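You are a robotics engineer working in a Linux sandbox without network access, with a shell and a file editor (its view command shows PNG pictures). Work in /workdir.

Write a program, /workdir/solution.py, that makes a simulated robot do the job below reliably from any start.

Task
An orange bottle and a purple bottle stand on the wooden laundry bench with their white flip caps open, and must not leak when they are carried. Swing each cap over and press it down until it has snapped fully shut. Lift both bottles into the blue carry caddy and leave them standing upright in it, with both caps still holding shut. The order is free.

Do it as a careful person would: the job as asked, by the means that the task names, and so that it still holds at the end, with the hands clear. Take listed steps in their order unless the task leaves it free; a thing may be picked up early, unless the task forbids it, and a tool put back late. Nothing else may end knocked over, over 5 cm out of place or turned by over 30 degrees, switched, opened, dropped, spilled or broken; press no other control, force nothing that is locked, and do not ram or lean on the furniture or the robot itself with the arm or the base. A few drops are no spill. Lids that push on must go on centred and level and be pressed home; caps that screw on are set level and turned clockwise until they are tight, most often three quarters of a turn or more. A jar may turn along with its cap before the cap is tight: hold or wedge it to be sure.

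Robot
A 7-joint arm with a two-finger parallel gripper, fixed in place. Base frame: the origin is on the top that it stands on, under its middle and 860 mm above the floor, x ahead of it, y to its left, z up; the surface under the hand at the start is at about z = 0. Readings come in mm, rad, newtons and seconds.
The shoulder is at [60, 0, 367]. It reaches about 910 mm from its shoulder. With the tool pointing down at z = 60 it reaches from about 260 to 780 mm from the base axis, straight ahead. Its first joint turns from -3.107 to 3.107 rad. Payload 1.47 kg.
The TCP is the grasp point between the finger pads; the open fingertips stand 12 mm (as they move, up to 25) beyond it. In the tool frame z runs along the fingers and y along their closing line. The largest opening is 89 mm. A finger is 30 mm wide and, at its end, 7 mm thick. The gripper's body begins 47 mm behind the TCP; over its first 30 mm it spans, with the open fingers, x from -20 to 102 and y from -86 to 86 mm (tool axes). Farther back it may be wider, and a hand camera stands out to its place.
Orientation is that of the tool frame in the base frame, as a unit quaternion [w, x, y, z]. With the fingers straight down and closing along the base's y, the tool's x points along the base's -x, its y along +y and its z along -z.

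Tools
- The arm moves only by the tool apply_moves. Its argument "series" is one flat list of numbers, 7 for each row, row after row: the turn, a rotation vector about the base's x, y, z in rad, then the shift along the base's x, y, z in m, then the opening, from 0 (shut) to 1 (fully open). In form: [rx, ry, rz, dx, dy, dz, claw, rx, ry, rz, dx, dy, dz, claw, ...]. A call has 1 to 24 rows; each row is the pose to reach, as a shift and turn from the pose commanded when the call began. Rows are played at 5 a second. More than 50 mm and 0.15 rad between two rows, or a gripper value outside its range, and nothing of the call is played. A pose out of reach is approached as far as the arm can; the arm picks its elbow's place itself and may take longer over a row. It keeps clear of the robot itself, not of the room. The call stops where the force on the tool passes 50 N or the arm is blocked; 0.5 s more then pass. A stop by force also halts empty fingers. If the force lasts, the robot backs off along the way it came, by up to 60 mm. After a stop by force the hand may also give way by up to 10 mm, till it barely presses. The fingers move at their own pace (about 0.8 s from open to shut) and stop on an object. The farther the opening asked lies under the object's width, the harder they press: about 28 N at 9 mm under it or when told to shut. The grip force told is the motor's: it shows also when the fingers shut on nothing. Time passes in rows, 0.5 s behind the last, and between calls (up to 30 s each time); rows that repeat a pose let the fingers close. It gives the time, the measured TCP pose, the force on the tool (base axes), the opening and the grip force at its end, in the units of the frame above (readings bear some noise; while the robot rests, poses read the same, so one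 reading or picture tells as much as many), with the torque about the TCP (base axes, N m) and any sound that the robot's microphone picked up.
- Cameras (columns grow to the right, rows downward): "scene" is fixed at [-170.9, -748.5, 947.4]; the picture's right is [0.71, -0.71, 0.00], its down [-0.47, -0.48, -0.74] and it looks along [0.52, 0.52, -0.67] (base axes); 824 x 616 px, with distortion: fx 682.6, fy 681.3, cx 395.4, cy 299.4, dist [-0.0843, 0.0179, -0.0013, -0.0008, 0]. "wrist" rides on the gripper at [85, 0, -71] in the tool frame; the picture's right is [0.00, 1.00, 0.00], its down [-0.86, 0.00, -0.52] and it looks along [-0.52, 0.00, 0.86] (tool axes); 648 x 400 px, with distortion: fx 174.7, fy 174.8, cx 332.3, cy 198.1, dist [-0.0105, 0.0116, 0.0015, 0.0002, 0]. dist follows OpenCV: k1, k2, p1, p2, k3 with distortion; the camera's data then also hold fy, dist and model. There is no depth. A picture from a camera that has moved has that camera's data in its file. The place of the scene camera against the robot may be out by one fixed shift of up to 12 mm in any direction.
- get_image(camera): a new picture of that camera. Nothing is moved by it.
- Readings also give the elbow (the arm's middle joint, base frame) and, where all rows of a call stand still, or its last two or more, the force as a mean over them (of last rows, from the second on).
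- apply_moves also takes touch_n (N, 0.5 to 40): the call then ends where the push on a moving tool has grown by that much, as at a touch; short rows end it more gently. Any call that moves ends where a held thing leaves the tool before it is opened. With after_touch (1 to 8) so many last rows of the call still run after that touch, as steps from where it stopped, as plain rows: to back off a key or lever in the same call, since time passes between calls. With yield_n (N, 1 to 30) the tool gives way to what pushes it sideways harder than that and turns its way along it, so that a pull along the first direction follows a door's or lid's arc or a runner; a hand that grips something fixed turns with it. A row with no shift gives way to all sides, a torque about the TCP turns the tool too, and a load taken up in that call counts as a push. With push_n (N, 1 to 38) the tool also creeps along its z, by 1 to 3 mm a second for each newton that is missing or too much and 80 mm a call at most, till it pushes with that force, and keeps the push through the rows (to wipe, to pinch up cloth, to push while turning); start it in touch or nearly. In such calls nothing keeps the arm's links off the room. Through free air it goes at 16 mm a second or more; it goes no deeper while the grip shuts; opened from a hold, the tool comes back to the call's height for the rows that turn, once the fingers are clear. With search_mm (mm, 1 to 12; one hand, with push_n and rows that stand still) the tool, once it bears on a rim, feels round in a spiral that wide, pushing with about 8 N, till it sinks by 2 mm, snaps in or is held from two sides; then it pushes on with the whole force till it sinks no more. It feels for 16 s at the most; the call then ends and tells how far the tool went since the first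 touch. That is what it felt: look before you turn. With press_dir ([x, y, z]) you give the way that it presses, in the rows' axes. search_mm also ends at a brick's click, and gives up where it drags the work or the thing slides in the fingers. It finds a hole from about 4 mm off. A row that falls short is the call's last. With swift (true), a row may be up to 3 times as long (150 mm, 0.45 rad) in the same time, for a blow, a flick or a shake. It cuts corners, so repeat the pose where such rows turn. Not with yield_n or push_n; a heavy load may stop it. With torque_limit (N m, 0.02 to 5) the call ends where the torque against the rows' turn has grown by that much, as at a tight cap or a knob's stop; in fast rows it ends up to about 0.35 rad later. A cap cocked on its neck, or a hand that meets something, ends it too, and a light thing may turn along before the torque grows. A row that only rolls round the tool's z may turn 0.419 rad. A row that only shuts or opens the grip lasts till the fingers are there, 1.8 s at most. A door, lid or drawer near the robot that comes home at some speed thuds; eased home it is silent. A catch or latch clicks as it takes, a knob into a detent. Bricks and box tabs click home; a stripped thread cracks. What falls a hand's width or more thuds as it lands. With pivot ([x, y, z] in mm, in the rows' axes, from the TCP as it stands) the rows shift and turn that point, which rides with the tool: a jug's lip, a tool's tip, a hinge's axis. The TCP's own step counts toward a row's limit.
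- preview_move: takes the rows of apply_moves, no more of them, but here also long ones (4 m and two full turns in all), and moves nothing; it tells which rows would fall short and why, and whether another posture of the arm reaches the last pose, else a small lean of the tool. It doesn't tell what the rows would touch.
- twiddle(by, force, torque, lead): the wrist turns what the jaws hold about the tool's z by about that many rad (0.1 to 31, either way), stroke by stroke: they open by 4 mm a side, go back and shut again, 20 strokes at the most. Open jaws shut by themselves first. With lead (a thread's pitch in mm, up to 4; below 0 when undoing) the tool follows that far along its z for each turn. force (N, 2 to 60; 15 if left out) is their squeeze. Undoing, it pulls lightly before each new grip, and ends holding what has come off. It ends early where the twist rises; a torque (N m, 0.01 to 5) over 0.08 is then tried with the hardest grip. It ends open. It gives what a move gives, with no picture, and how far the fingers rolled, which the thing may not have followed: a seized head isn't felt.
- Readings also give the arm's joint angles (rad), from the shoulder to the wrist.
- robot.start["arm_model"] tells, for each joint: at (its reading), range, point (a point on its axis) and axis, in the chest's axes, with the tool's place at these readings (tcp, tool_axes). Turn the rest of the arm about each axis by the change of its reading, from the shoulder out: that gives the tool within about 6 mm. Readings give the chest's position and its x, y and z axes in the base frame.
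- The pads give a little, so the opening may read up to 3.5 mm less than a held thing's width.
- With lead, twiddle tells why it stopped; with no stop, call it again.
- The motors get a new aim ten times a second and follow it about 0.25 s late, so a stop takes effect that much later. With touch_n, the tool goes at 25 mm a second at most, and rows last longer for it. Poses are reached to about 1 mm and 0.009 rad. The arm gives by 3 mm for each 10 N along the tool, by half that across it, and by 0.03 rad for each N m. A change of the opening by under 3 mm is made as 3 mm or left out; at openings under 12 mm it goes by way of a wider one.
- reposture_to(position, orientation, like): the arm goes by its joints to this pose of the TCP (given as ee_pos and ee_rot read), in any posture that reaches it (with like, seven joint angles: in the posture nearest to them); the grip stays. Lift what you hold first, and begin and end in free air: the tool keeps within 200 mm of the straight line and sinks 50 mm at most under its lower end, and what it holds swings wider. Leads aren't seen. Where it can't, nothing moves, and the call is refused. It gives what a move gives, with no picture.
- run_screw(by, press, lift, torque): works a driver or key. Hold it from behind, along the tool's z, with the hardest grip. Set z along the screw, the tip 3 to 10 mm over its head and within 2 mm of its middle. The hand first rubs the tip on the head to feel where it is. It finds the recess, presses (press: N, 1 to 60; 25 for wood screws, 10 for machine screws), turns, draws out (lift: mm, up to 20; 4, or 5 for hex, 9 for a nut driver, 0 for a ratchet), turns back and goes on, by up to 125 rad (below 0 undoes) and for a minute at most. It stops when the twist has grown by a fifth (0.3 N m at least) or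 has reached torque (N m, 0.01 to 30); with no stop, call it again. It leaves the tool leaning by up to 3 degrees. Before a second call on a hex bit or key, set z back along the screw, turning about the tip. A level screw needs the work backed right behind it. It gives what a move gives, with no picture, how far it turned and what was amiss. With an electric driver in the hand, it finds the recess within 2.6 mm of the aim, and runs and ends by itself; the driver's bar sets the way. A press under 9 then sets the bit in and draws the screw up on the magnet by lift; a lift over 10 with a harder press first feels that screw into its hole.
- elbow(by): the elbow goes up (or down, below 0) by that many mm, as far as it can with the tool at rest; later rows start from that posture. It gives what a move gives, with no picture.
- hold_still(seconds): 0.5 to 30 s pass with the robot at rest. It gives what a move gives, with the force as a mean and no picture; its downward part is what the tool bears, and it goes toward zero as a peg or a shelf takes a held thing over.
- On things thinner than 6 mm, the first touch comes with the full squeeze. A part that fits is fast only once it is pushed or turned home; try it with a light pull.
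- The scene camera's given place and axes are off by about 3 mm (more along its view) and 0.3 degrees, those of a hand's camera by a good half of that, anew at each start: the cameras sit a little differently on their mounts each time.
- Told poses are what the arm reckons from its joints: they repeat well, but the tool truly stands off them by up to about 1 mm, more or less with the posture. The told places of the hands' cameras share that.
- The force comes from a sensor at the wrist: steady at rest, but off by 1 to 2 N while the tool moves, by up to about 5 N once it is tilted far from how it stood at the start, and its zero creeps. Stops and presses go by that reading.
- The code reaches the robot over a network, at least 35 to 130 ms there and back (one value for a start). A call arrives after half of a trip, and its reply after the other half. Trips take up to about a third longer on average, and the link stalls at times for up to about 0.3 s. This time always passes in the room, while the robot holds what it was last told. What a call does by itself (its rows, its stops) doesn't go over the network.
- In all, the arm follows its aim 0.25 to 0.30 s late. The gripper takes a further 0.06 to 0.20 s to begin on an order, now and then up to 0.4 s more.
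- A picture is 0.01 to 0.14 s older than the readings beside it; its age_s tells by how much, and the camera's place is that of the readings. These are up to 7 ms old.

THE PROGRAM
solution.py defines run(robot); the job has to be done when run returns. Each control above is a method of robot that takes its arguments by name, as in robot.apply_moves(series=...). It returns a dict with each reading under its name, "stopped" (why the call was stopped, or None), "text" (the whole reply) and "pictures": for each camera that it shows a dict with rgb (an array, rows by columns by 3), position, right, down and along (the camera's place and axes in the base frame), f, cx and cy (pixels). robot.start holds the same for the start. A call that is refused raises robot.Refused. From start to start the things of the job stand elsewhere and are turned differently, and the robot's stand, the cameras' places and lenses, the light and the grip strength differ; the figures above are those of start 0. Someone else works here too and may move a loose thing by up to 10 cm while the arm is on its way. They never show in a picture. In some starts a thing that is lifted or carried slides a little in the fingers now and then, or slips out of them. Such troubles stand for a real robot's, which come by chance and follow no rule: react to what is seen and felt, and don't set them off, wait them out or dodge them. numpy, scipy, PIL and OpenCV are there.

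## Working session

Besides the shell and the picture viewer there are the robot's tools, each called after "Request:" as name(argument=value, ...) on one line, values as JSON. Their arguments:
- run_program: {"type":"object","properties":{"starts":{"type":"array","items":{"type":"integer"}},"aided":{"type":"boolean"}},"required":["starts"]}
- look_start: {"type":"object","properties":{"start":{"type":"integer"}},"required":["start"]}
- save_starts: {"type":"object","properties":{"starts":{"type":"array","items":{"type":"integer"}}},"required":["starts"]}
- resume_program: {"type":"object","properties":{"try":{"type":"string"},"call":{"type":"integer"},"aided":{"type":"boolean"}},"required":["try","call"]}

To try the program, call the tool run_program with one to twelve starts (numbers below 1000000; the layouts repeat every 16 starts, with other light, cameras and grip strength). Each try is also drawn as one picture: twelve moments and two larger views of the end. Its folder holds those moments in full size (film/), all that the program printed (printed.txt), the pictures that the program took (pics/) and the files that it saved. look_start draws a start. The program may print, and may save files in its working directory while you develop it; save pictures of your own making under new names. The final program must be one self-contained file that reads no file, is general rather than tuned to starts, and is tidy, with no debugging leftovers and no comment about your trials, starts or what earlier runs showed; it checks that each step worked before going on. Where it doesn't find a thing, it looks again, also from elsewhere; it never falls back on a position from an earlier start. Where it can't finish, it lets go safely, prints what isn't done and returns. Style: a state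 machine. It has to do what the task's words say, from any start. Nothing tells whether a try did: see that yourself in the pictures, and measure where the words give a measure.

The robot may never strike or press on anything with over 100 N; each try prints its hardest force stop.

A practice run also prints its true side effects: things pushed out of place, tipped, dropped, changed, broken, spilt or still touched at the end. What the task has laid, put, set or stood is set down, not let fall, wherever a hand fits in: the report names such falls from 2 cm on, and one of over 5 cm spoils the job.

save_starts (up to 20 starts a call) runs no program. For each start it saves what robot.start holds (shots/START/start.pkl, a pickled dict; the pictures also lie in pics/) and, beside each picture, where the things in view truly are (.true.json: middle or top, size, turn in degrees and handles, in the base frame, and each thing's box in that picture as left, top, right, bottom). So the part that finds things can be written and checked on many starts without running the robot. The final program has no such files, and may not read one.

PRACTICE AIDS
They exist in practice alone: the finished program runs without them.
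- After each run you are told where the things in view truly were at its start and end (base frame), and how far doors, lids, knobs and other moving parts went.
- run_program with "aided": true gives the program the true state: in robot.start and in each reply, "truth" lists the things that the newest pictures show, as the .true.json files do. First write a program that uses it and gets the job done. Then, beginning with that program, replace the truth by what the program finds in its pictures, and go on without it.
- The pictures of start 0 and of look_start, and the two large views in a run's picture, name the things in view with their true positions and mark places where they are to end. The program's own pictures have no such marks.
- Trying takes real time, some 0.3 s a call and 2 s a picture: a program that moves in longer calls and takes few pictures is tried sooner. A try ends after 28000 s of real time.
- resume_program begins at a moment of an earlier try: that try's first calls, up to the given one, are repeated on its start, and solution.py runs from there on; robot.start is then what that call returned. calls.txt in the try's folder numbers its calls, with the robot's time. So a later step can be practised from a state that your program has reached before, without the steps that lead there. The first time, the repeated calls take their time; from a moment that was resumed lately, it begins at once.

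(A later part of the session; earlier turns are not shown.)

```bash
cd /workdir/dev; cat p4_plan.py
```

```text
# ---------------------------------------------------------------- planning

GRIP_BELOW_HINGE, FALLEN_APPROACH = 24.0, 90.0
FACE_OPENING, COLLAR_OPENING, GRIP_OPENING, RELEASE_OPENING = 72.0, 54.0, 24.0, 52.0
SKIM_HEIGHT, CARRY_HEIGHT, TRAVEL_HEIGHT = 26.0, Caddy.RIM + 32, Caddy.HANDLE + 15
CARRY_STEP = 35.0
OVER_THE_RIM = UP * (CARRY_HEIGHT - Caddy.FLOOR)
LEANS = rad([0, 10, 20, 30, 40, -10, -20])


def clearance(poses, points, obstacles):
    """Least distance, for each pose, between tool-frame points and the obstacles."""
    placed = carried(poses, points).astype(np.float32)
    return np.min([thing.distance(placed).min(-1) for thing in obstacles], axis=0)


def tightness(gap, wanted=16.0, least=2.0):
    return np.where(gap > least, (np.maximum(wanted - gap, 0) / 5) ** 2, np.inf)


class Clutter:
    """Small things of unknown kind, taken to stand wherever the views do not show bare bench."""
    CELL, HALF_SPAN, HEIGHT = 10.0, 700.0, 66.0

    def __init__(self, views, bottle, caddy):
        self.corner = bottle.middle[:2] - self.HALF_SPAN
        steps = np.arange(0, 2 * self.HALF_SPAN, self.CELL) + self.CELL / 2
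        cells = np.dstack(np.meshgrid(*(self.corner[:, None] + steps), 5.0, indexing="ij"))
        bare = (np.max([view.bare(cells) for view in views], axis=0) > 0.4) | (bottle.distance(cells) < 25)
        bare = (bare | caddy.contains(cells, 45)).astype(np.uint8)
        self.doubt = 1.0 - cv2.erode(bare, np.ones((3, 3), np.uint8))
        bare = cv2.morphologyEx(bare, cv2.MORPH_CLOSE, np.ones((3, 3), np.uint8))
        self.free = cv2.distanceTransform(bare, cv2.DIST_L2, 3) * self.CELL

    def cell(self, points):
        index = np.clip((points[..., :2] - self.corner) // self.CELL, 0, len(self.doubt) - 1).astype(int)
        return index[..., 0], index[..., 1]

    def distance(self, points):
        return points[..., 2] - self.HEIGHT * self.doubt[self.cell(points)]

    def risk(self, poses, points):
        """Cost, for each pose, of the tool-frame points that hang low over doubtful places."""
        placed = carried(poses, points)
        return 20 * (self.doubt[self.cell(placed)] * ramp(placed[..., 2], 140, 20)).mean(-1)

    def crowding(self, points):
        """0 where a bottle could fall over without harm, up to 1 close to other things or the bench's edge."""
        return ramp(self.free[self.cell(points)], 160, 40)


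def ranked(poses, cost):
    order = np.argsort(cost)
    order = order[np.isfinite(cost[order])]
    return poses[order], cost[order]


def varied(poses, cost, count=16):
    """The ranking of the cheapest poses that differ clearly from all that were taken before them."""
    poses, cost = ranked(poses, cost)
    left, taken = np.arange(len(poses)), []
    while len(left) and len(taken) < count:
        taken.append(left[0])
        change = poses[left] - poses[left[0]]
        left = left[np.linalg.norm(np.c_[change[:, :3], 80 * wrap(change[:, 3:])], axis=1) > 12 + 3 * len(taken)]
    return poses[taken], cost[taken]


def held_points(points, bottle, pose):
    """Points of a bottle's own frame in the tool frame of a hand that grips it at this pose."""
    return (points @ bottle.rot.T + bottle.pos - pose[:3]) @ hand_axes(pose)


def lookouts(direction):
    """Poses high over the bench from which the hand camera sees all of the work area in turn."""
    return np.array([[*(SHOULDER + bearing(direction + rad(turn)) * radius)[:2], 340, direction + rad(turn), rad(lean)]
                     for radius, turn, lean in ((380, 0, 0), (450, 20, 30), (450, -20, 30), (600, -12, 40),
                                                (600, 12, 40), (250, 0, 15))])


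def caddy_viewing_poses(caddy):
    heading = from_shoulder(np.r_[caddy.pos, 0, 0])[1]
    poses = np.array([[*(caddy.pos - bearing(heading) * back)[:2], 320, heading, lean]
                      for back in (100, 160, 220, 280) for lean in rad([20, 30, 40])])
    back = np.linalg.norm(poses[:, :2] - caddy.pos[:2], axis=1)
    return ranked(poses, strain(poses) + back / 60 + abs(poses[:, 4] - rad(30)))[0]


def viewing_poses(bottle, obstacles):
    """Poses from which the hand camera has a clear view down on a bottle from close by."""
    poses = []
    for turn, lean, height in itertools.product(rad(np.arange(-120, 121, 30)), rad([0, 20, 35]), (240, 280)):
        heading = from_shoulder(np.r_[bottle.middle, 0, 0])[1] + turn
        poses.append([*(bottle.middle - bearing(heading) * 110 * np.tan(lean))[:2], height, heading, lean])
    poses = np.array(poses)
    cost = strain(poses) + tightness(clearance(poses, hand_points(FULL_OPENING), obstacles), 35, 12)
    for along in (0,) if bottle.upright else (-80, 0, 80):
        sight = np.linspace(bottle.middle + bottle.rot[:, 2] * along, carried(poses, HAND_CAMERA)[:, 0], 30)[3:]
        cost += 3 * ramp(np.min([thing.distance(sight).min(0) for thing in obstacles], axis=0), 25, 0)
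    cost += poses[:, 4] + poses[:, 2] / 100 + abs(from_shoulder(poses)[2]) / 4
    return varied(poses, cost)[0]


def fingertips_at(point, heading, lean):
    """The pose that puts the lowest edge of the shut fingertips at a point."""
    edge = hand_axes(np.r_[0, 0, 0, heading, lean]) @ [-15.0 * (lean > 0), 0, SHUT_TIP]
    return np.r_[point - edge, heading, lean]


def sweep_path(bottle, heading, lean):
    """The shut fingertips come down behind the flap and fold it over, ending just above the cap."""
    behind = min(-48.0, 38 * np.cos(bottle.flap) - 50)
    low = 27 * np.sin(max(bottle.flap, np.pi / 2))
    stations = [(behind, 65), (behind, low), (-16, 27), (-6, 25), (1, 19), (5, 14)]
    if bottle.flap < rad(25):
        stations = [(0, 65), (0, 30), (0, 22), (0, 14)]
    tips = bottle.pos + np.array([UP * (bottle.height + above) - bottle.rot[:, 1] * ahead for ahead, above in stations])
    return np.array([fingertips_at(tip, heading, lean) for tip in tips])


def sweep_paths(bottle, obstacles):
    paths = np.array([sweep_path(bottle, bottle.yaw + turn, lean)
                      for turn in rad(np.arange(0, 360, 15)) for lean in rad([0, 15, 30])])
    gap = clearance(paths, hand_points(0), obstacles).min(1)
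    askew = abs(np.sin(paths[:, 0, 3] - bottle.yaw))
    return ranked(paths, strain(paths).max(1) + tightness(gap, 25) + 4 * paths[:, 0, 4] + askew)[0][:24]


def righted(bottle, grip):
    """The height and lean at which a hand with this grip holds the bottle upright on the bench."""
    axis = bottle.rot[:, 2]
    return (grip[:3] - bottle.pos) @ axis, grip[4] + np.arctan2(axis @ bearing(grip[3]), axis[2])


def placements(bottle, grip, caddy, obstacles):
    """Poses that stand a bottle, gripped like this, on the caddy's floor, and their costs, best first."""
    height, lean = righted(bottle, grip)
    spots = np.array([[x, y * side, Caddy.FLOOR + height] for x in np.arange(-120, 121, 12)
                      for y in (50, 57, 64, 71) for side in (-1, 1)]) @ caddy.rot.T + caddy.pos
    headings = yaw_of(caddy.rot) + rad(np.arange(0, 360, 15))
    poses = np.array([[*spot, heading, lean] for spot in spots for heading in headings])
    cost = np.maximum(strain(poses), strain(shifted(poses, UP * CARRY_HEIGHT)))
    for points in (held_points(bottle.outline, bottle, grip), hand_points(RELEASE_OPENING)):
        poses, cost = ranked(poses, cost)
        cost = cost + 2 * tightness(clearance(poses, points, obstacles))
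    radius, _, winding = from_shoulder(poses)
    return ranked(poses, cost + radius / 150 + abs(winding - from_shoulder(grip)[2]) / 2)


def face_grasps(bottle):
    """Grips across a standing bottle's flat faces."""
    point = bottle.top - UP * GRIP_BELOW_HINGE
    return [[*point, bottle.yaw + half, lean] for half in (0, np.pi) for lean in LEANS if bottle.upright]


def collar_grasps(bottle):
    """Grips round the cap's collar with the fingertips just above the shoulders; they suit a leaning bottle too."""
    poses = []
    for heading, lean in itertools.product(rad(np.arange(0, 360, 15)), LEANS):
        _, across, along = hand_axes(np.r_[0, 0, 0, heading, lean]).T
        askew = np.arccos(np.clip(-along @ bottle.rot[:, 2], -1, 1))
        if abs(across @ bottle.rot[:, 2]) < 0.2 and askew < rad(45):
            aim = bottle.top + bottle.rot[:, 2] * (8 * np.cos(askew) + 15 * np.sin(askew) - 17)
            poses.append([*(aim - 16 * along), heading, lean])
    return poses


def grasps(bottle, caddy, obstacles):
    """Grips that also suit setting the bottle down in the caddy, best first, and the opening to come in with."""
    grips, costs = [], []
    for poses, opening, extra in ((face_grasps(bottle), FACE_OPENING, 0), (collar_grasps(bottle), COLLAR_OPENING, 15)):
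        poses = np.reshape(poses, (-1, 5))
        cost = np.maximum(strain(poses), strain(shifted(poses, UP * CARRY_HEIGHT))) + 2 * abs(poses[:, 4])
        closing = np.vstack([hand_points(width) for width in np.linspace(opening, 2 * HALF_DEPTH, 3)])
        cost += tightness(clearance(poses, closing, obstacles))
        cost += 15 * abs(hand_axes(poses)[..., 1] @ bottle.rot[:, 2])
        for pose, so_far in itertools.islice(zip(*ranked(poses, cost)), 8):
            grips.append([*pose, opening])
            costs.append(so_far + extra + placements(bottle, pose, caddy, obstacles)[1].min(initial=np.inf))
    grips = ranked(np.reshape(grips, (-1, 6)), np.array(costs))[0]
    return grips[:, :5], grips[:, 5]


def fallen_grasp(bottle, lean):
    """A grip across a fallen bottle's shoulders, with the hand tilted toward its cap."""
    axis = bottle.rot[:, 2]
    point = bottle.pos + axis * (bottle.height - 46)
    return np.r_[point[:2], max(point[2], 26), np.arctan2(axis[1], axis[0]) + np.pi * (lean > 0), lean]


def standing_spots(bottle, grip, direction, obstacles, clutter):
    """Poses that stand a fallen bottle, gripped like this, on bare bench, and their costs, best first."""
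    height, lean = righted(bottle, grip)
    spots = np.array([[radius, aside, height] for radius in range(250, 620, 40)
                      for aside in (-80, -40, 0, 40, 80)]) @ about_z(direction).T + SHOULDER * [1, 1, 0]
    poses = np.array([[*spot, direction + turn, lean] for spot in spots for turn in rad(np.arange(0, 360, 20))])
    poses, cost = ranked(poses, np.maximum(strain(poses), strain(shifted(poses, UP * 120))))
    surround = held_points(np.vstack([oval(r, r, 0) for r in (15, 30, 50)]), bottle, grip)
    cost += tightness(clearance(poses, held_points(bottle.outline, bottle, grip), obstacles), 70, 30)
    cost += tightness(clearance(poses, hand_points(FULL_OPENING), obstacles), 30, 10)
    cost += clutter.risk(poses, surround) + 4 * clutter.risk(poses, hand_points(FULL_OPENING))
    return ranked(poses, cost + np.linalg.norm(poses[:, :2] - grip[:2], axis=1) / 300)


def fallen_grasps(bottle, direction, obstacles, clutter):
    poses = np.array([fallen_grasp(bottle, lean) for lean in rad([-38, -28, -18, 18, 28, 38])])
    cost = np.maximum(strain(poses), strain(shifted(poses, UP * 120)))
    approach = np.array([drawn_back(poses, back) for back in np.linspace(0, FALLEN_APPROACH, 5)])
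    cost += tightness(clearance(approach, hand_points(FULL_OPENING), obstacles).min(0))
    cost += 2 * clutter.risk(poses, hand_points(FULL_OPENING)) - 3 * abs(poses[:, 4])
    cost += 25 * (abs(poses[:, 4:] - bottle.blocked_leans) < rad(12)).sum(1)
    cost += [standing_spots(bottle, pose, direction, obstacles, clutter)[1].min(initial=np.inf) for pose in poses]
    return ranked(poses, cost)


def strokes(points, shifts, obstacles, clutter):
    """Paths on which the shut fingertips come down on one of the points and go on by the shifts, best first."""
    starts = np.array([fingertips_at(point, heading, lean) for point in points
                       for heading in rad(np.arange(0, 360, 15)) for lean in rad([0, 15, 30])])
    paths = np.stack([shifted(starts, shift) for shift in (UP * 110, 0 * UP, *shifts)], axis=1)
    cost = strain(paths).max(1) + tightness(clearance(paths, hand_points(0), obstacles).min(1), least=-1)
    cost += clutter.risk(paths, hand_points(0)).max(1) + 3 * starts[:, 4]
    return ranked(paths, cost + np.linalg.norm(starts[:, :2] - points[0][:2], axis=1) / 25)[0][:12]


def righting_strokes(bottle, obstacles, clutter):
    """Strokes that swing a leaning bottle by its cap back over its base, from where it settles upright."""
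    axis = bottle.rot[:, 2]
    hinge = np.cross(axis, UP) / np.hypot(*axis[:2])
    uphill = np.cross(hinge, axis)
    crest = bottle.top + axis * FLAP_THICKNESS + uphill * CAP_RADIUS
    points = [crest - np.cross(hinge, UP) * back - 3 * UP for back in (10, 3, 17)]
    lever = points[0] - bottle.pos + uphill * HALF_DEPTH
    turns = np.linspace(0, np.arccos(axis[2]) - rad(6), 4)[1:]
    return strokes(points, Rotation.from_rotvec(np.outer(turns, hinge)).apply(lever) - lever, obstacles, clutter)


def dragging_strokes(bottle, direction, obstacles, clutter):
    """Strokes that slide a lying bottle to where there is room to take it."""
    goal = SHOULDER * [1, 1, 0] + bearing(direction) * 380
    shifts = np.array([bearing(way) * length for way in rad(np.arange(0, 360, 20)) for length in (70, 120)])
    outline = np.vstack([bottle.outline, bottle.collar]) @ bottle.rot.T + bottle.pos
    slid = outline + np.linspace(0, 1, 6)[:, None, None, None] * shifts[:, None]
    gaps = np.min([thing.distance(slid).min(-1) for thing in obstacles], axis=0)
    along = bottle.rot[:, 2] * [1, 1, 0]
    footprint = np.array([bottle.middle * [1, 1, 0] + along * a + np.cross(UP, along) * b
                          for a in range(-90, 91, 15) for b in range(-75, 76, 15)])
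    swept = footprint + np.array([0.6, 1.0])[:, None, None, None] * shifts[:, None]
    cost = (np.maximum(110 - gaps[-1], 0) / 15 + 60 * clutter.doubt[clutter.cell(swept)].mean((0, 2))
            + np.maximum(np.minimum(gaps[0], 15) - gaps.min(0), 0)
            + np.linalg.norm(bottle.middle + shifts - goal, axis=1) / 60)
    points = [bottle.middle * [1, 1, 2] + bottle.rot[:, 2] * offset for offset in (-10, -35, 15)]
    return strokes(points, np.outer((0.5, 1), shifts[np.argmin(cost)]), obstacles, clutter)


def route(corners, points, obstacles, least_height):
    """Poses from above the first corner to above the last that keep the points clear and no higher than need be."""
    across = swing(corners)
    run = np.r_[0, np.cumsum(np.linalg.norm(np.diff(across[:, :2], axis=0), axis=1))]
    at_start, at_end = np.maximum(clearance(across[[0, -1]], points, obstacles) - 4, 8)
    margin = np.minimum(np.minimum(at_start + run / 8, at_end + (run[-1] - run) / 8), 24)
    lowest = across[:, 2] + least_height - carried(across, points)[..., 2].min(1)
    levels = lowest + np.arange(0, 290, 12)[:, None]
    trials = np.repeat(across[None], len(levels), axis=0)
    trials[..., 2] = levels
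    gaps = np.minimum.accumulate(np.minimum(clearance(trials, points, obstacles), margin)[::-1])[::-1]
    z = np.maximum(levels[np.argmax(gaps, axis=0), np.arange(len(across))], across[:, 2])
    z = np.minimum(np.maximum.accumulate(z), np.maximum.accumulate(z[::-1])[::-1])
    across[:, 2] = (z - 6 * np.maximum(abs(run - run[:, None]) - 12, 0)).max(1)
    return across


def effort(path):
    """Low routes are better, unless they are a long way round."""
    return path[:, 2].max() + np.linalg.norm(np.diff(path[:, :2], axis=0), axis=1).sum() / 8


def routes(start, end, points, obstacles, least_height, stops=()):
    """The routes within the arm's reach: straight, drawn in to turn the hand, or by way of one of the stops."""
    near_start, near_end = (shifted(pose, -bearing(from_shoulder(pose)[1]) * back)
                            for pose, back in ((start, 80), (end, 120)))
    for by_way_of in ([], [near_end], [near_start, near_end], *([stop] for stop in stops)):
        path = route([start, *by_way_of, end], points, obstacles, least_height)
        spare, near = spare_reach(path[1:])
        if spare.min() > 0 and (not by_way_of or near.min() > min(near[0], 250) - 5):
            yield path


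def lifting_places(spot, load, obstacles, clutter):
    """Poses low over open bench beside the caddy, from which the load has a short way up and in to a spot."""
    shifts = np.array([[*bearing(way) * length, 0, 0] for way in rad(np.arange(0, 360, 12))
                       for length in range(110, 230, 15)])
    poses = shifted(spot + shifts, UP * SKIM_HEIGHT)
    crossing = np.array([shifted(spot + shifts * share, OVER_THE_RIM) for share in (0.2, 0.4)])
    cost = strain(poses) + tightness(clearance(poses, load, [*obstacles, clutter]), 30, 20)
    cost += tightness(clearance(crossing, load, obstacles).min(0), 22, -np.inf)
    return varied(poses, cost + 5 * clutter.crowding(poses) + np.linalg.norm(shifts, axis=1) / 20, 3)[0]


def carry_plans(bottle, grip, start, load, caddy, obstacles, clutter):
    """Placements in the caddy with routes to above them, the short and low ones over open bench first."""
    plans = []
    for spot, cost in zip(*varied(*placements(bottle, grip, caddy, obstacles), 14)):
        end, stops = shifted(spot, OVER_THE_RIM), lifting_places(spot, load, obstacles, clutter)
        for path in routes(start, end, load, [*obstacles, clutter], SKIM_HEIGHT, stops):
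            rows = in_steps([start, *path, end], CARRY_STEP)[:, :3]
            over_a_wall = ramp(caddy.distance(rows * [1, 1, 0] + UP * Caddy.RIM), 50, 20)
            crowding = np.maximum(clutter.crowding(rows) * ~caddy.contains(rows), over_a_wall)
            height = (rows[:, 2] - grip[2] + 20) / 170
            plans.append((cost + (np.maximum(height, height ** 3) * (0.7 + 1.5 * crowding)).sum(), spot, path))
    return [(spot, path) for _, spot, path in sorted(plans, key=lambda plan: plan[0])]
```

```bash
cd /workdir/dev; cat p0_head.py p1_shapes.py p3_arm.py
```

```text
"""Snap the flip caps of two bottles shut and stand the bottles in the carry caddy.

Lengths are in mm and angles in rad, in the robot's base frame. A hand pose is
[x, y, z, heading, lean]: the TCP, the bearing of the hand's camera side, and how far
the fingers tilt from straight down toward that bearing. The closing line stays level.
"""
import itertools
from collections import Counter, deque
from dataclasses import dataclass, field
from enum import Enum, auto

import cv2
import numpy as np
from scipy.spatial.transform import Rotation

UP = np.array([0.0, 0.0, 1.0])
rad = np.radians


def wrap(angle):
    return (angle + np.pi) % (2 * np.pi) - np.pi


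def bearing(angle):
    return np.array([np.cos(angle), np.sin(angle), 0.0])


def yaw_of(rot):
    return np.arctan2(rot[1, 0], rot[0, 0])


def about_z(angle):
    c, s = np.cos(angle), np.sin(angle)
    return np.array([[c, -s, 0], [s, c, 0], [0, 0, 1]])


# ---------------------------------------------------------------- shapes of the things

CAP_RADIUS, COLLAR_HEIGHT, FLAP_THICKNESS = 17.0, 21.0, 8.0
HALF_WIDTH, HALF_DEPTH = 34.0, 20.0
PRESS_FORCES = (22, 28, 33)


def oval(a, b, z, power=2.0, count=24):
    t = np.linspace(0, 2 * np.pi, count, endpoint=False)
    c, s = np.cos(t), np.sin(t)
    return np.c_[a * np.sign(c) * abs(c) ** (2 / power), b * np.sign(s) * abs(s) ** (2 / power),
                 np.full(count, z)]


def rounded_rectangle(a, b, radius, z):
    arcs = oval(radius, radius, z, count=20) @ about_z(np.pi / 20)
    return arcs + np.sign(arcs) * [a - radius, b - radius, 0]


def rectangle_distance(x, y, a, b, radius):
    dx, dy = abs(x) - a + radius, abs(y) - b + radius
    return corner_distance(dx, dy) - radius


def corner_distance(u, v):
    """Signed distance to the quadrant where both u and v are negative."""
    return np.hypot(np.maximum(u, 0), np.maximum(v, 0)) + np.minimum(np.maximum(u, v), 0)


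FLAP = np.vstack([oval(CAP_RADIUS, CAP_RADIUS, 0), oval(CAP_RADIUS, CAP_RADIUS, FLAP_THICKNESS),
                  [[-5, -20, 5], [5, -20, 5]]]) - [0, CAP_RADIUS, 0]


@dataclass(eq=False)
class Bottle:
    """Own frame: origin under the middle, x along the broad face, the hinge on the +y side."""
    colour: str
    height: float           # top of the collar, where the flap is hinged
    profile: tuple          # (z, half width, half depth) of the body
    squareness: float
    pos: np.ndarray = None
    rot: np.ndarray = None
    flap: float = rad(70)
    snapped: bool = False
    shaken: bool = False                            # fallen since its cap was last pressed
    snap_force: float = PRESS_FORCES[-1]            # a press that is known to be enough
    views: list = field(default_factory=list)       # close views since anything was last handled
    false_leads: list = field(default_factory=list)
    blocked_leans: list = field(default_factory=list)      # grips that met something where it now lies
    tries: Counter = field(default_factory=Counter)
    rightings: int = 0
    given_up: bool = False

    def __post_init__(self):
        self.body = np.vstack([oval(a, b, z, self.squareness) for z, a, b in self.profile])
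        self.collar = np.vstack([oval(CAP_RADIUS, CAP_RADIUS, self.height - drop)
                                 for drop in (0, COLLAR_HEIGHT)])
        across = np.linspace(-28, 28, 5)
        bulge = HALF_DEPTH * (1 - abs(across / HALF_WIDTH) ** self.squareness) ** (1 / self.squareness)
        self.label = np.array([[x, y, z] for x, y in zip(across, bulge) for z in (14, self.height - 44)])
        self.outline = np.vstack([oval(HALF_WIDTH, HALF_DEPTH, z, self.squareness, 16)
                                  for z in (0, 40, self.height - 35)])

    @property
    def upright(self):
        return self.rot[2, 2] > 0.99

    @property
    def lying(self):
        return self.rot[2, 2] < 0.5

    @property
    def sealed(self):
        return self.snapped and not self.shaken

    @property
    def yaw(self):
        return yaw_of(self.rot)

    @property
    def middle(self):
        return self.pos + self.rot[:, 2] * self.height / 2

    @property
    def top(self):
        return self.pos + self.rot[:, 2] * self.height

    def lid(self, angle):
        """Points of the flap and its thumb tab when it stands open by this angle."""
        c, s = np.cos(angle), np.sin(angle)
        return FLAP @ np.array([[1, 0, 0], [0, c, -s], [0, s, c]]) + [0, CAP_RADIUS, self.height]

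    def distance(self, points):
        x, y, z = np.moveaxis((points - self.pos) @ self.rot, -1, 0)
        body = corner_distance(rectangle_distance(x, y, HALF_WIDTH, HALF_DEPTH, 12),
                               np.maximum(z - self.height + COLLAR_HEIGHT, -z))
        top = self.height + FLAP_THICKNESS + 32 * np.sin(min(self.flap, np.pi / 2))
        return np.minimum(body, corner_distance(np.hypot(x, y) - 23, np.maximum(z - top, -z)))


def make_bottles():
    return [Bottle("orange", 132, ((0, 31, 17), (4, 34, 20), (96, 34, 20), (105, 31, 19), (111, 18, 16)), 4.0),
            Bottle("purple", 122, ((0, 28, 16), (5, 31, 18), (50, 34, 20), (80, 33, 19.5), (92, 28, 18),
                                   (101, 17, 16)), 2.3)]


class Caddy:
    """Own frame: origin under the middle, x along the divider that carries the handle."""
    RIM, FLOOR, HANDLE = 121.0, 4.0, 210.0
    TUB = np.vstack([rounded_rectangle(178, 128, 28, RIM - 2), rounded_rectangle(162, 112, 22, 0)])
    DIVIDER = np.array([[x * side, y, z] for x, z in ((174, RIM), (104, HANDLE - 4), (90, HANDLE))
                        for side in (-1, 1) for y in (-5, 5)])

    def __init__(self):
        self.pos = self.rot = None
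        self.measured = False

    @property
    def place(self):
        return np.r_[self.pos[:2], yaw_of(self.rot)]

    def local(self, points):
        return (points - self.pos) @ self.rot

    def contains(self, points, margin=0):
        return (abs(self.local(points)[..., :2]) < np.array([170, 120]) + margin).all(-1)

    def distance(self, points):
        x, y, z = np.moveaxis(self.local(points), -1, 0)
        outside = rectangle_distance(x, y, 180, 130, 28)
        inset = 21 - 13 * np.clip(z / self.RIM, 0, 1)
        wall = corner_distance(np.maximum(outside, -outside - inset), z - self.RIM)
        above = np.maximum(z - self.HANDLE, 0.68 * (z - self.HANDLE) + 0.73 * (abs(x) - 100))
        divider = corner_distance(np.maximum(abs(y) - 6, abs(x) - 178), above)
        return np.minimum(wall, divider)


class Stand:
    """The robot's own mounting plate and column."""

    @staticmethod
    def distance(points):
        x, y, z = np.moveaxis(points, -1, 0)
        plate = corner_distance(rectangle_distance(x, y - 33, 138, 172, 2), z - 100)
        return np.minimum(plate, np.hypot(x - 60, y) - 65)


# ---------------------------------------------------------------- the arm

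FULL_OPENING, SHUT_TIP = 89.0, 24.3
SHOULDER = np.array([60.0, 0.0, 367.0])
HAND_CAMERA = np.array([[85.0, 0.0, -71.0]])
ARM_LENGTH, WRIST_BACK, WRIST_OFFSET = 648.0, 247.0, 76.0


def hand_axes(poses):
    """Tool axes, as matrix columns, of one pose or an array of poses."""
    heading, lean = poses[..., 3], poses[..., 4]
    ch, sh, cl, sl = np.cos(heading), np.sin(heading), np.cos(lean), np.sin(lean)
    return np.stack([np.stack([ch * cl, sh, ch * sl], -1), np.stack([sh * cl, -ch, sh * sl], -1),
                     np.stack([sl, 0 * sl, -cl], -1)], -2)


def carried(poses, points):
    """Where points that are given in the tool frame lie at each of the poses."""
    return points @ np.swapaxes(hand_axes(poses), -1, -2) + poses[..., None, :3]


def shifted(poses, shift):
    return poses + np.r_[shift, 0, 0]


def drawn_back(poses, distance):
    """The poses moved back along their own fingers."""
    return poses - np.c_[hand_axes(poses)[..., 2] * distance, np.zeros((len(poses), 2))]


def hand_points(opening):
    """Points over the outside of the gripper, its linkage and its camera, in the tool frame."""
    def box(xs, ys, zs):
        return np.array(list(itertools.product(xs, ys, zs)), float)

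    half = opening / 2
    tip = np.sqrt(55 ** 2 - (half - 9) ** 2) - 30
    edge = np.array([[half + 14, tip - 10], [half + 18, tip - 44], [58 + 0.3 * opening, -40 - 0.3 * opening]])
    edge = np.vstack([np.linspace(edge[0], edge[1], 3, endpoint=False), np.linspace(edge[1], edge[2], 4)])
    finger = np.vstack([box((-15, 0, 15), (half + 7,), tip - np.array([0, 14, 28, 44]))]
                       + [box((-9, 9), (y,), (z,)) for y, z in edge])
    across = np.linspace(-51, 51, 8)
    housing = [box((-depth, depth), across, (z,)) for depth, z in ((24, -47), (28, -70), (31, -95), (36, -130))]
    return np.vstack([finger, finger * [1, -1, 1], *housing, box((0,), (-51, 51), (-47, -70, -95)),
                      oval(42, 42, -165, count=10), oval(42, 42, -210, count=10),
                      box((-56, -44), (-18, 0, 18), (-83, -118)), box((60,), (0,), (-104,)),
                      box((74,), (-13, 13), (-79,)), box((95,), (-13, 0, 13), (-66,)),
                      box((107,), (-13, 13), (-87,))])


def from_shoulder(poses):
    """Radius and bearing of the TCP round the first joint, and the heading against that bearing."""
    x, y = poses[..., 0] - SHOULDER[0], poses[..., 1] - SHOULDER[1]
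    angle = np.arctan2(y, x)
    return np.hypot(x, y), angle, wrap(poses[..., 3] - angle)


def spare_reach(poses):
    """How much farther the arm could stretch, and how far its wrist is from the first joint's axis."""
    axis = hand_axes(poses)[..., 2]
    back = poses[..., :3] - WRIST_BACK * axis - SHOULDER
    along = (back * axis).sum(-1)
    aside = np.sqrt((back ** 2).sum(-1) - along ** 2)
    return ARM_LENGTH - np.hypot(along, aside - WRIST_OFFSET), np.hypot(back[..., 0], back[..., 1])


def strain(poses):
    """Cost of a pose for the arm: stretched out, folded onto itself or with the wrist wound up."""
    spare, near = spare_reach(poses)
    winding = abs(from_shoulder(poses)[2])
    cost = (np.maximum(45 - spare, 0) / 20) ** 2 + (np.maximum(250 - near, 0) / 40) ** 2 + (winding / 1.8) ** 4
    return np.where((spare > 3) & (winding < rad(160)), cost, np.inf)


def in_steps(corners, step):
    """Evenly spaced poses along the lines through the corners, without the first."""
    corners = np.array(corners, float)
    corners[:, 3] = np.unwrap(corners[:, 3])
    change = np.diff(corners, axis=0)
    steps = np.maximum(np.linalg.norm(change[:, :3], axis=1) / step, np.linalg.norm(change[:, 3:], axis=1) / 0.135)
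    marks = np.r_[0, np.cumsum(steps + 1e-6)]
    wanted = np.linspace(0, marks[-1], int(np.ceil(marks[-1])) + 1)[1:]
    return np.stack([np.interp(wanted, marks, column) for column in corners.T], axis=1)


def swing(corners):
    """Poses that go round the first joint from corner to corner while the hand turns as the wrist allows."""
    polar = np.array([[*from_shoulder(pose), pose[2], pose[4]] for pose in corners])
    legs = [np.linspace(a, b, 2 + int(np.linalg.norm((b - a) * [1, a[0], 100, 0, 100]) / 16), endpoint=False)
            for a, b in zip(polar, polar[1:])]
    radius, angle, heading, z, lean = np.vstack([*legs, polar[-1]]).T
    return np.c_[SHOULDER[0] + radius * np.cos(angle), SHOULDER[1] + radius * np.sin(angle), z,
                 angle + heading, lean]


class Arm:
    """Plays paths of hand poses and keeps the newest readings."""

    def __init__(self, robot):
        self.robot = robot
        self.readings = robot.start
        self.claw = min(robot.start["opening"] / FULL_OPENING, 1.0)
        self.heard = ""

    def note(self, reply):
        self.readings = reply
        self.heard += "".join(line for line in reply["text"].splitlines() if line.startswith("heard"))
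        return reply

    @property
    def pos(self):
        return np.array(self.readings["ee_pos"], float)

    @property
    def rot(self):
        return Rotation.from_quat(np.roll(self.readings["ee_rot"], -1)).as_matrix()

    @property
    def pose(self):
        rot = self.rot
        return np.r_[self.pos, np.arctan2(rot[0, 1], -rot[1, 1]), np.arctan2(rot[2, 0], -rot[2, 2])]

    @property
    def opening(self):
        return self.readings["opening"]

    @property
    def wound_up(self):
        """Whether the upper arm has drifted round so far that an end stop may cut the reach."""
        first, _, third = self.readings["joint angles"][:3]
        return max(abs(first), abs(third)) > 2.3

    def rows(self, path):
        turns = Rotation.from_matrix(hand_axes(path) @ self.rot.T).as_rotvec()
        return np.c_[turns, (path[:, :3] - self.pos) / 1000, np.full(len(path), self.claw)].ravel().tolist()

    def reaches(self, corners):
        path = in_steps([self.pose, *corners], 20)
        sparse = path[np.unique(np.linspace(0, len(path) - 1, 24).round().astype(int))]
        try:
            return "fall short" not in self.robot.preview_move(series=self.rows(sparse))["text"]
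        except self.robot.Refused:
            return False

    def follow(self, corners, step, **guard):
        """Go through these poses by at most this many mm a row; True if the last one was reached."""
        path = in_steps([self.pose, *corners], step)
        for part in np.array_split(path, -(-len(path) // 22)):
            part = np.vstack([in_steps([self.pose, part[0]], 48), part[1:]])[:24]
            reply = self.note(self.robot.apply_moves(series=self.rows(part), **guard))
            if reply["stopped"] or np.linalg.norm(self.pos - part[-1, :3]) > 6:
                return False
        return True

    def move(self, pose, step=40, **guard):
        return self.follow([pose], step, **guard)

    def rise(self, height, step=30):
        return self.move(shifted(self.pose, UP * height), step)

    def rise_to(self, z):
        for _ in range(2):          # a loss from the fingers ends the first move that follows it
            if self.pos[2] < z - 5:
                self.rise(z - self.pos[2])

    def set_opening(self, opening):
        self.claw = min(opening / FULL_OPENING, 1.0)
        self.note(self.robot.apply_moves(series=[0, 0, 0, 0, 0, 0, self.claw] * 3))

    def unwind(self, pose):
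        """Go by the joints to the posture with the elbow up and the wrist in mid range."""
        quat = np.roll(Rotation.from_matrix(hand_axes(pose)).as_quat(), 1)
        like = [float(from_shoulder(pose)[1]), 0, 0, 1.5, 0, 1.5, 0]
        self.note(self.robot.reposture_to(position=pose[:3].tolist(), orientation=quat.tolist(), like=like))

    def picture(self, camera):
        return self.robot.get_image(camera=camera)["pictures"][camera]
```

```bash
cd /workdir/dev; cat lg.sh devlog.py mk.sh; ls ../runs/019_start29 ../runs/019_start29/pics; sed -n '/^6[0-9]\./,$p' ../runs/019_start29/log.txt | cut -c1-260 | head -150
```

```text
# compact log: from the first match of $2 on
sed -n "/${2:-START}/,\$p" /workdir/runs/$1/log.txt | grep -v "stopped in row.*open 0.0" | sed -e 's/ -> CHOOSE//; s/ cpu .*//; s/stopped in row [0-9]*: the force on the tool changed[^[]*/touch /; s/pics //; s/caddy \[[^]]*\] [-0-9.]* err/cerr/; s/  */ /g; s/snapped/S/; s/\[\] //' | grep -v "^[0-9.]* PRESS_CAP.* S" | cut -c1-140


# ======== development logging
import pickle as _pk, json as _js, time as _tm, traceback as _tb
_LOG=[];_TRUTH={};_CUR={'state':'','job':None}
_NAMES={'orange':'collar gel','purple':'brush rinse'}
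def _say(*a):
    j=_CUR['job'];print('%.1f'%j.arm.readings['t'],*a,file=open('log.txt','a'))
def _upd(o):
    for t in o.get('truth') or []: _TRUTH[t['name']]=t
def _picture(self,camera):
    o=self.robot.get_image(camera=camera);_upd(o);pic=o['pictures'][camera];j=_CUR['job']
    _LOG.append(dict(tag=_CUR['state'],who=j.bottle and j.bottle.colour,cam=camera,pic=pic,p=self.pos,R=self.rot,opening=self.opening,truth=_js.loads(_js.dumps(_TRUTH)),
        est={b.colour:(b.pos,b.rot,b.flap,b.snapped) for b in j.bottles},caddy=(j.caddy.pos,j.caddy.rot)))
    return pic
Arm.picture=_picture
_note=Arm.note
def _note2(self,r):
    _note(self,r);h=[l for l in r['text'].splitlines() if l.startswith('heard')]
    if r['stopped'] or h: _say('    ',(r['stopped'] or '').splitlines()[-1][:70] if r['stopped'] else '',h,'z %.1f'%self.pos[2],'F',r['contact_force'],'open',r['opening'])
    return r
Arm.note=_note2
_reach=Job.reachable
def _reach2(self,*a):
    r=_reach(self,*a)
    if r[0]!=0: _say('     reach index',r[0],'of',len(a[0]))
    return r
Job.reachable=_reach2
_bestfit=BottleFit.best
def _wrapstate(name):
    f=getattr(Job,name)
    def g(self):
        _CUR['state']=name;n=len(_LOG);t=_tm.process_time()
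        try: r=f(self)
        except self.robot.Refused as e: _say(name,'REFUSED',e);raise
        b=self.bottle;o=''
        if name in('measure_caddy','find_caddy','carry') and self.caddy.pos is not None:
            o+=' caddy %s %.1f'%(self.caddy.pos[:2],np.degrees(yaw_of(self.caddy.rot)))
            if 'carry caddy' in _TRUTH: T=_TRUTH['carry caddy'];o+=' err %s %.1f'%(self.caddy.pos[:2]-T['centre'][:2],np.degrees(wrap(2*(yaw_of(self.caddy.rot)-rad(T['yaw'])))/2))
        if b and b.pos is not None:
            o+=' %s %s yaw %.0f flap %.0f %s%s'%(b.colour,b.middle,np.degrees(b.yaw),np.degrees(b.flap),'up' if b.upright else 'TIP%.0f'%np.degrees(np.arccos(b.rot[2,2])),' snapped'*bool(b.snapped))
            T=_TRUTH.get(_NAMES[b.colour]+' bottle')
            if T and name!='carry': o+=' err %s %.0f'%((b.middle-T['centre'])[:2],np.degrees(wrap(2*(b.yaw-rad(T['yaw'])))/2))
        _say(name.upper(),'pics',list(range(n,len(_LOG))),'lean %.0f'%np.degrees(self.arm.pose[4]),o,'->',r.name,'cpu %.1f'%(_tm.process_time()-t),'J',np.array(self.arm.readings['joint angles']),'E',np.array(self.arm.readings['elbow']).round())
        return r
    setattr(Job,name,g)
for _s in State:
    if _s.name not in('DONE','CHOOSE'): _wrapstate(_s.name.lower())
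def run(robot):
    np.set_printoptions(precision=1,suppress=True,linewidth=200)
    j=_CUR['job']=Job(robot);_upd(robot.start)
    try: j.run()
    except Exception: _say(_tb.format_exc());raise
    finally: _pk.dump(_LOG,open('log.pkl','wb'))
cd /workdir/dev; cat p0_head.py p1_shapes.py p2_vision.py p3_arm.py p4_plan.py p5_job.py $1 > ../solution.py; python -m py_compile ../solution.py && wc -l ../solution.py
../runs/019_start29:
calls.txt
film
film.png
log.pkl
log.txt
pics
printed.txt
solution.py

../runs/019_start29/pics:
000_scene.json
000_scene.png
000_wrist.json
000_wrist.png
006_wrist.json
006_wrist.png
007_scene.json
007_scene.png
008_scene.json
008_scene.png
012_wrist.json
012_wrist.png
017_wrist.json
017_wrist.png
028_wrist.json
028_wrist.png
031_wrist.json
031_wrist.png
036_wrist.json
036_wrist.png
047_wrist.json
047_wrist.png
052_scene.json
052_scene.png
053_wrist.json
053_wrist.png
061_wrist.json
061_wrist.png
070_wrist.json
070_wrist.png
073_wrist.json
073_wrist.png
078_scene.json
078_scene.png
079_wrist.json
079_wrist.png
088_wrist.json
088_wrist.png
103_wrist.json
103_wrist.png
107_scene.json
107_scene.png
108_wrist.json
108_wrist.png
115_wrist.json
115_wrist.png
127_wrist.json
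127_wrist.png
131_wrist.json
131_wrist.png
135_wrist.json
135_wrist.png
146_wrist.json
146_wrist.png
149_wrist.json
149_wrist.png
65.8 GRIP pics [9, 10] lean 30  orange [424.7 -45.5  66. ] yaw 175 flap 0 up snapped err [ 2.7 -1.5] 3 -> CARRY cpu 0.5 J [-0.   0.3 -0.1  2.9 -0.1 -0.6  0.1] E [196. -13. 632.]
77.9      stopped in row 9: the force on the tool changed by as much as was aske [] z 112.4 F [0.6, 0.5, -2.1] open 40.0
81.4 CARRY pics [11] lean 30  caddy [906.2 -44. ] 4.9 err [5.2 3. ] -0.1 orange [792.7  10.8  70. ] yaw 140 flap 0 up snapped -> CHOOSE cpu 2.2 J [ 0.7  1.1 -0.9  1.3  0.6  0.7  0.5] E [298. 149. 467.]
83.7 INSPECT pics [12] lean 20  orange [793.8   9.9  70. ] yaw 136 flap 0 up snapped err [ 2.8 -0.1] -1 -> CHOOSE cpu 0.9 J [ 0.6  0.7 -0.7  1.5  0.7  0.7 -0.4] E [271.  90. 557.]
87.5 INSPECT pics [13] lean 0  purple [322.1  20.   61. ] yaw -141 flap 0 up snapped err [ 2.1 -2. ] 2 -> CHOOSE cpu 0.5 J [ 0.7 -0.8 -0.7  2.8 -0.6  1.   0.4] E [ -51. -146.  602.]
99.2 GRIP pics [14, 15] lean -20  purple [322.1  20.4  61. ] yaw -140 flap 0 up snapped err [ 2.1 -1.6] 3 -> CARRY cpu 0.5 J [ 1.2  0.2 -1.   2.7 -0.   0.6 -0.5] E [128.  62. 650.]
111.6      stopped in row 5: the force on the tool changed by as much as was aske [] z 129.2 F [-0.7, 0.3, -1.0] open 33.6
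114.0 CARRY pics [16] lean -20  caddy [906.2 -44. ] 4.9 err [5.2 3. ] -0.1 purple [322.1  20.4  61. ] yaw -140 flap 0 up snapped -> PUT_BACK cpu 1.2 J [ 0.1  1.2 -0.9  0.8  1.2  1.4  1.7] E [346. -23. 446.]
121.3      stopped in row 1: the force on the tool changed by as much as was aske [] z 124.7 F [1.2, -0.7, -2.6] open 33.6
125.1 PUT_BACK pics [] lean -20  purple [322.1  20.4  61. ] yaw -140 flap 0 up snapped err [-484.9  132.4] -18 -> CHOOSE cpu 0.1 J [ 1.2 -0.4 -1.   2.6 -0.5  1.2 -0.1] E [  67. -105.  645.]
127.2 INSPECT pics [17] lean 0  purple [308.1   8.6  61. ] yaw -131 flap 0 up snapped err [ 2.1 -2.4] 0 -> CHOOSE cpu 0.5 J [ 0.8 -0.8 -0.7  2.8 -0.6  1.1  0.5] E [ -46. -164.  592.]
139.0 GRIP pics [18, 19] lean 20  purple [308.9   9.3  61. ] yaw -131 flap 0 up snapped err [ 2.9 -1.7] 0 -> CARRY cpu 0.4 J [ 1.  -1.  -1.9  3.  -1.7  0.6 -0.1] E [ -43. -234.  520.]
146.8      stopped in row 4: the force on the tool passed its limit at 52 N (the  ['heard: click'] z 189.8 F [0.1, 2.6, 3.2] open 27.3
146.8 CARRY pics [20] lean 20  caddy [906.2 -44. ] 4.9 err [5.2 3. ] -0.1 purple [308.9   9.3  61. ] yaw -131 flap 0 up snapped -> PUT_BACK cpu 0.5 J [ 2.5 -1.4 -1.9  0.9 -1.   1.2 -0.8] E [ 316. -145.  410.]
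147.6      stopped in row 1: the held thing left the tool; the commanded pose is  ['heard: thud'] z 205.0 F [0.2, -1.3, 1.4] open 20.3
150.5 PUT_BACK pics [] lean 20  purple [ 798.7 -115.9   61. ] yaw 0 flap 0 up snapped err [ 8.7 35.1] -55 -> CHOOSE cpu 0.0 J [ 2.6 -1.3 -1.9  0.6 -0.9  1.4 -0.9] E [ 329. -113.  428.]
155.6 UNWIND pics [] lean 0  purple [ 798.7 -115.9   61. ] yaw 0 flap 0 up snapped err [ 8.7 35.1] -55 -> CHOOSE cpu 0.1 J [-0.  -0.3 -0.   2.3 -0.   1.1 -0. ] E [ 21.   2. 662.]
158.9 MEASURE_CADDY pics [21] lean 30  caddy [897.6 -70. ] -169.1 err [5.6 3. ] -0.1 purple [ 798.3 -152.7   61. ] yaw 6 flap 0 up snapped err [ 5.3 18.3] -70 -> CHOOSE cpu 0.2 J [-0.   0.6 -0.   1.4  0.   0.6  0. ] E [275. -10. 572.]
163.0 INSPECT pics [22] lean 20  purple [ 796.4 -172.4   65. ] yaw -99 flap 0 up snapped err [ 3.4 -1.4] 5 -> CHOOSE cpu 1.0 J [-0.4  0.8  0.2  1.3  0.1  0.8 -0.7] E [285. -86. 543.]
171.9 FOLD_CAP pics [23] lean 30  purple [ 796.  -172.4   65. ] yaw -101 flap 0 up snapped err [ 3.  -1.4] 3 -> PRESS_CAP cpu 0.2 J [-0.5  1.   0.3  1.3  0.2  0.5 -0.9] E [ 305. -110.  496.]
177.2 PRESS_CAP pics [] lean 30  purple [ 796.  -172.4   65. ] yaw -101 flap 0 up snapped err [ 3.  -1.4] 3 -> CHOOSE cpu 0.0 J [-0.5  0.9  0.3  1.3  0.2  0.6 -0.8] E [ 300. -109.  506.]
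179.3 INSPECT pics [24] lean 20  purple [ 796.2 -173.    65. ] yaw -103 flap 0 up snapped err [ 3.2 -2. ] 1 -> CHOOSE cpu 0.9 J [-0.2  0.7 -0.1  1.4  0.1  0.7 -0. ] E [283. -43. 559.]
181.7 INSPECT pics [25] lean 20  orange [765.2 -70.3  70. ] yaw -166 flap 0 up snapped err [ 3.2 -2.3] 2 -> CHOOSE cpu 1.0 J [-0.   0.6 -0.   1.6  0.   0.6 -0. ] E [262.  -4. 585.]
184.5 FINISH pics [] lean 20  orange [765.2 -70.3  70. ] yaw -166 flap 0 up snapped err [ 3.2 -2.3] 2 -> DONE cpu 0.0 J [-0.   0.5 -0.   1.6  0.   0.7 -0. ] E [247.  -6. 599.]
```

View /workdir/runs/019_start29/film.png

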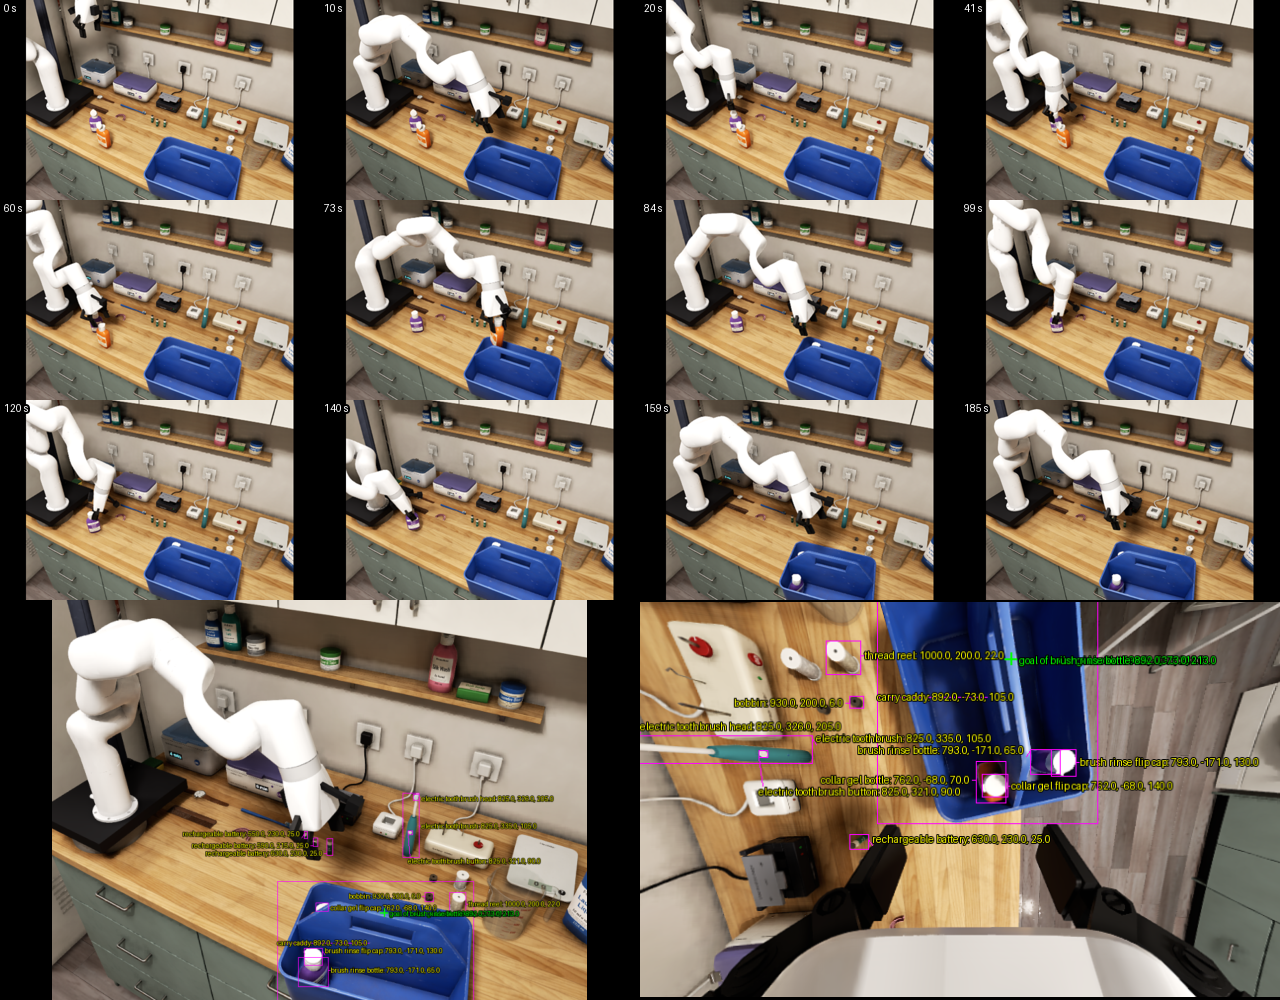

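```bash
cd /workdir/runs/019_start29; sed -n '76,130p' calls.txt | cut -c1-220; cat ../../dev/pics.py
```

```text
76 114.0 s apply_moves
77 117.2 s apply_moves
78 120.4 s apply_moves
79 121.3 s apply_moves
80 123.7 s apply_moves
81 125.1 s apply_moves
82 125.2 s preview_move
83 127.2 s apply_moves
84 127.3 s get_image
85 127.9 s preview_move
86 129.9 s apply_moves
87 133.2 s apply_moves
88 133.3 s get_image
89 133.5 s get_image
90 137.2 s apply_moves
91 139.0 s apply_moves
92 139.5 s preview_move
93 140.3 s apply_moves
94 145.0 s apply_moves
95 145.1 s get_image
96 146.8 s apply_moves
97 147.6 s apply_moves
98 148.5 s apply_moves
99 150.5 s apply_moves
100 150.7 s preview_move
101 153.3 s apply_moves
102 155.6 s reposture_to
103 155.7 s preview_move
104 158.9 s apply_moves
105 159.0 s get_image
106 159.2 s preview_move
107 161.3 s apply_moves
108 163.0 s apply_moves
109 163.1 s get_image
110 164.1 s preview_move
111 165.1 s apply_moves
112 167.2 s apply_moves
113 167.2 s get_image
114 168.5 s apply_moves
115 170.5 s apply_moves
116 171.9 s apply_moves
117 174.7 s apply_moves
118 175.8 s apply_moves
119 177.2 s apply_moves
120 177.3 s preview_move
121 179.3 s apply_moves
122 179.4 s get_image
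123 180.3 s preview_move
124 181.7 s apply_moves
125 181.8 s get_image
126 184.5 s apply_moves
import cv2,numpy as np,pickle,sys
ims=[];C={}
for a in sys.argv[1:]:
    d,i=a.split(':')
    if d not in C: C[d]=pickle.load(open(f'/workdir/runs/{d}/log.pkl','rb'))
    l=C[d][int(i)];im=l['pic']['rgb'][:,:,::-1].copy()
    im=im[:340,80:580].copy() if l['cam']=='wrist' else cv2.resize(im[56:],(500,340))
    cv2.putText(im,f"{d[4:]}:{i} {l['tag']}",(5,20),0,.6,(0,255,0),2);ims.append(im)
while len(ims)%3: ims.append(ims[0]*0)
cv2.imwrite('/tmp/w.png',np.vstack([np.hstack(ims[i:i+3]) for i in range(0,len(ims),3)]))
```

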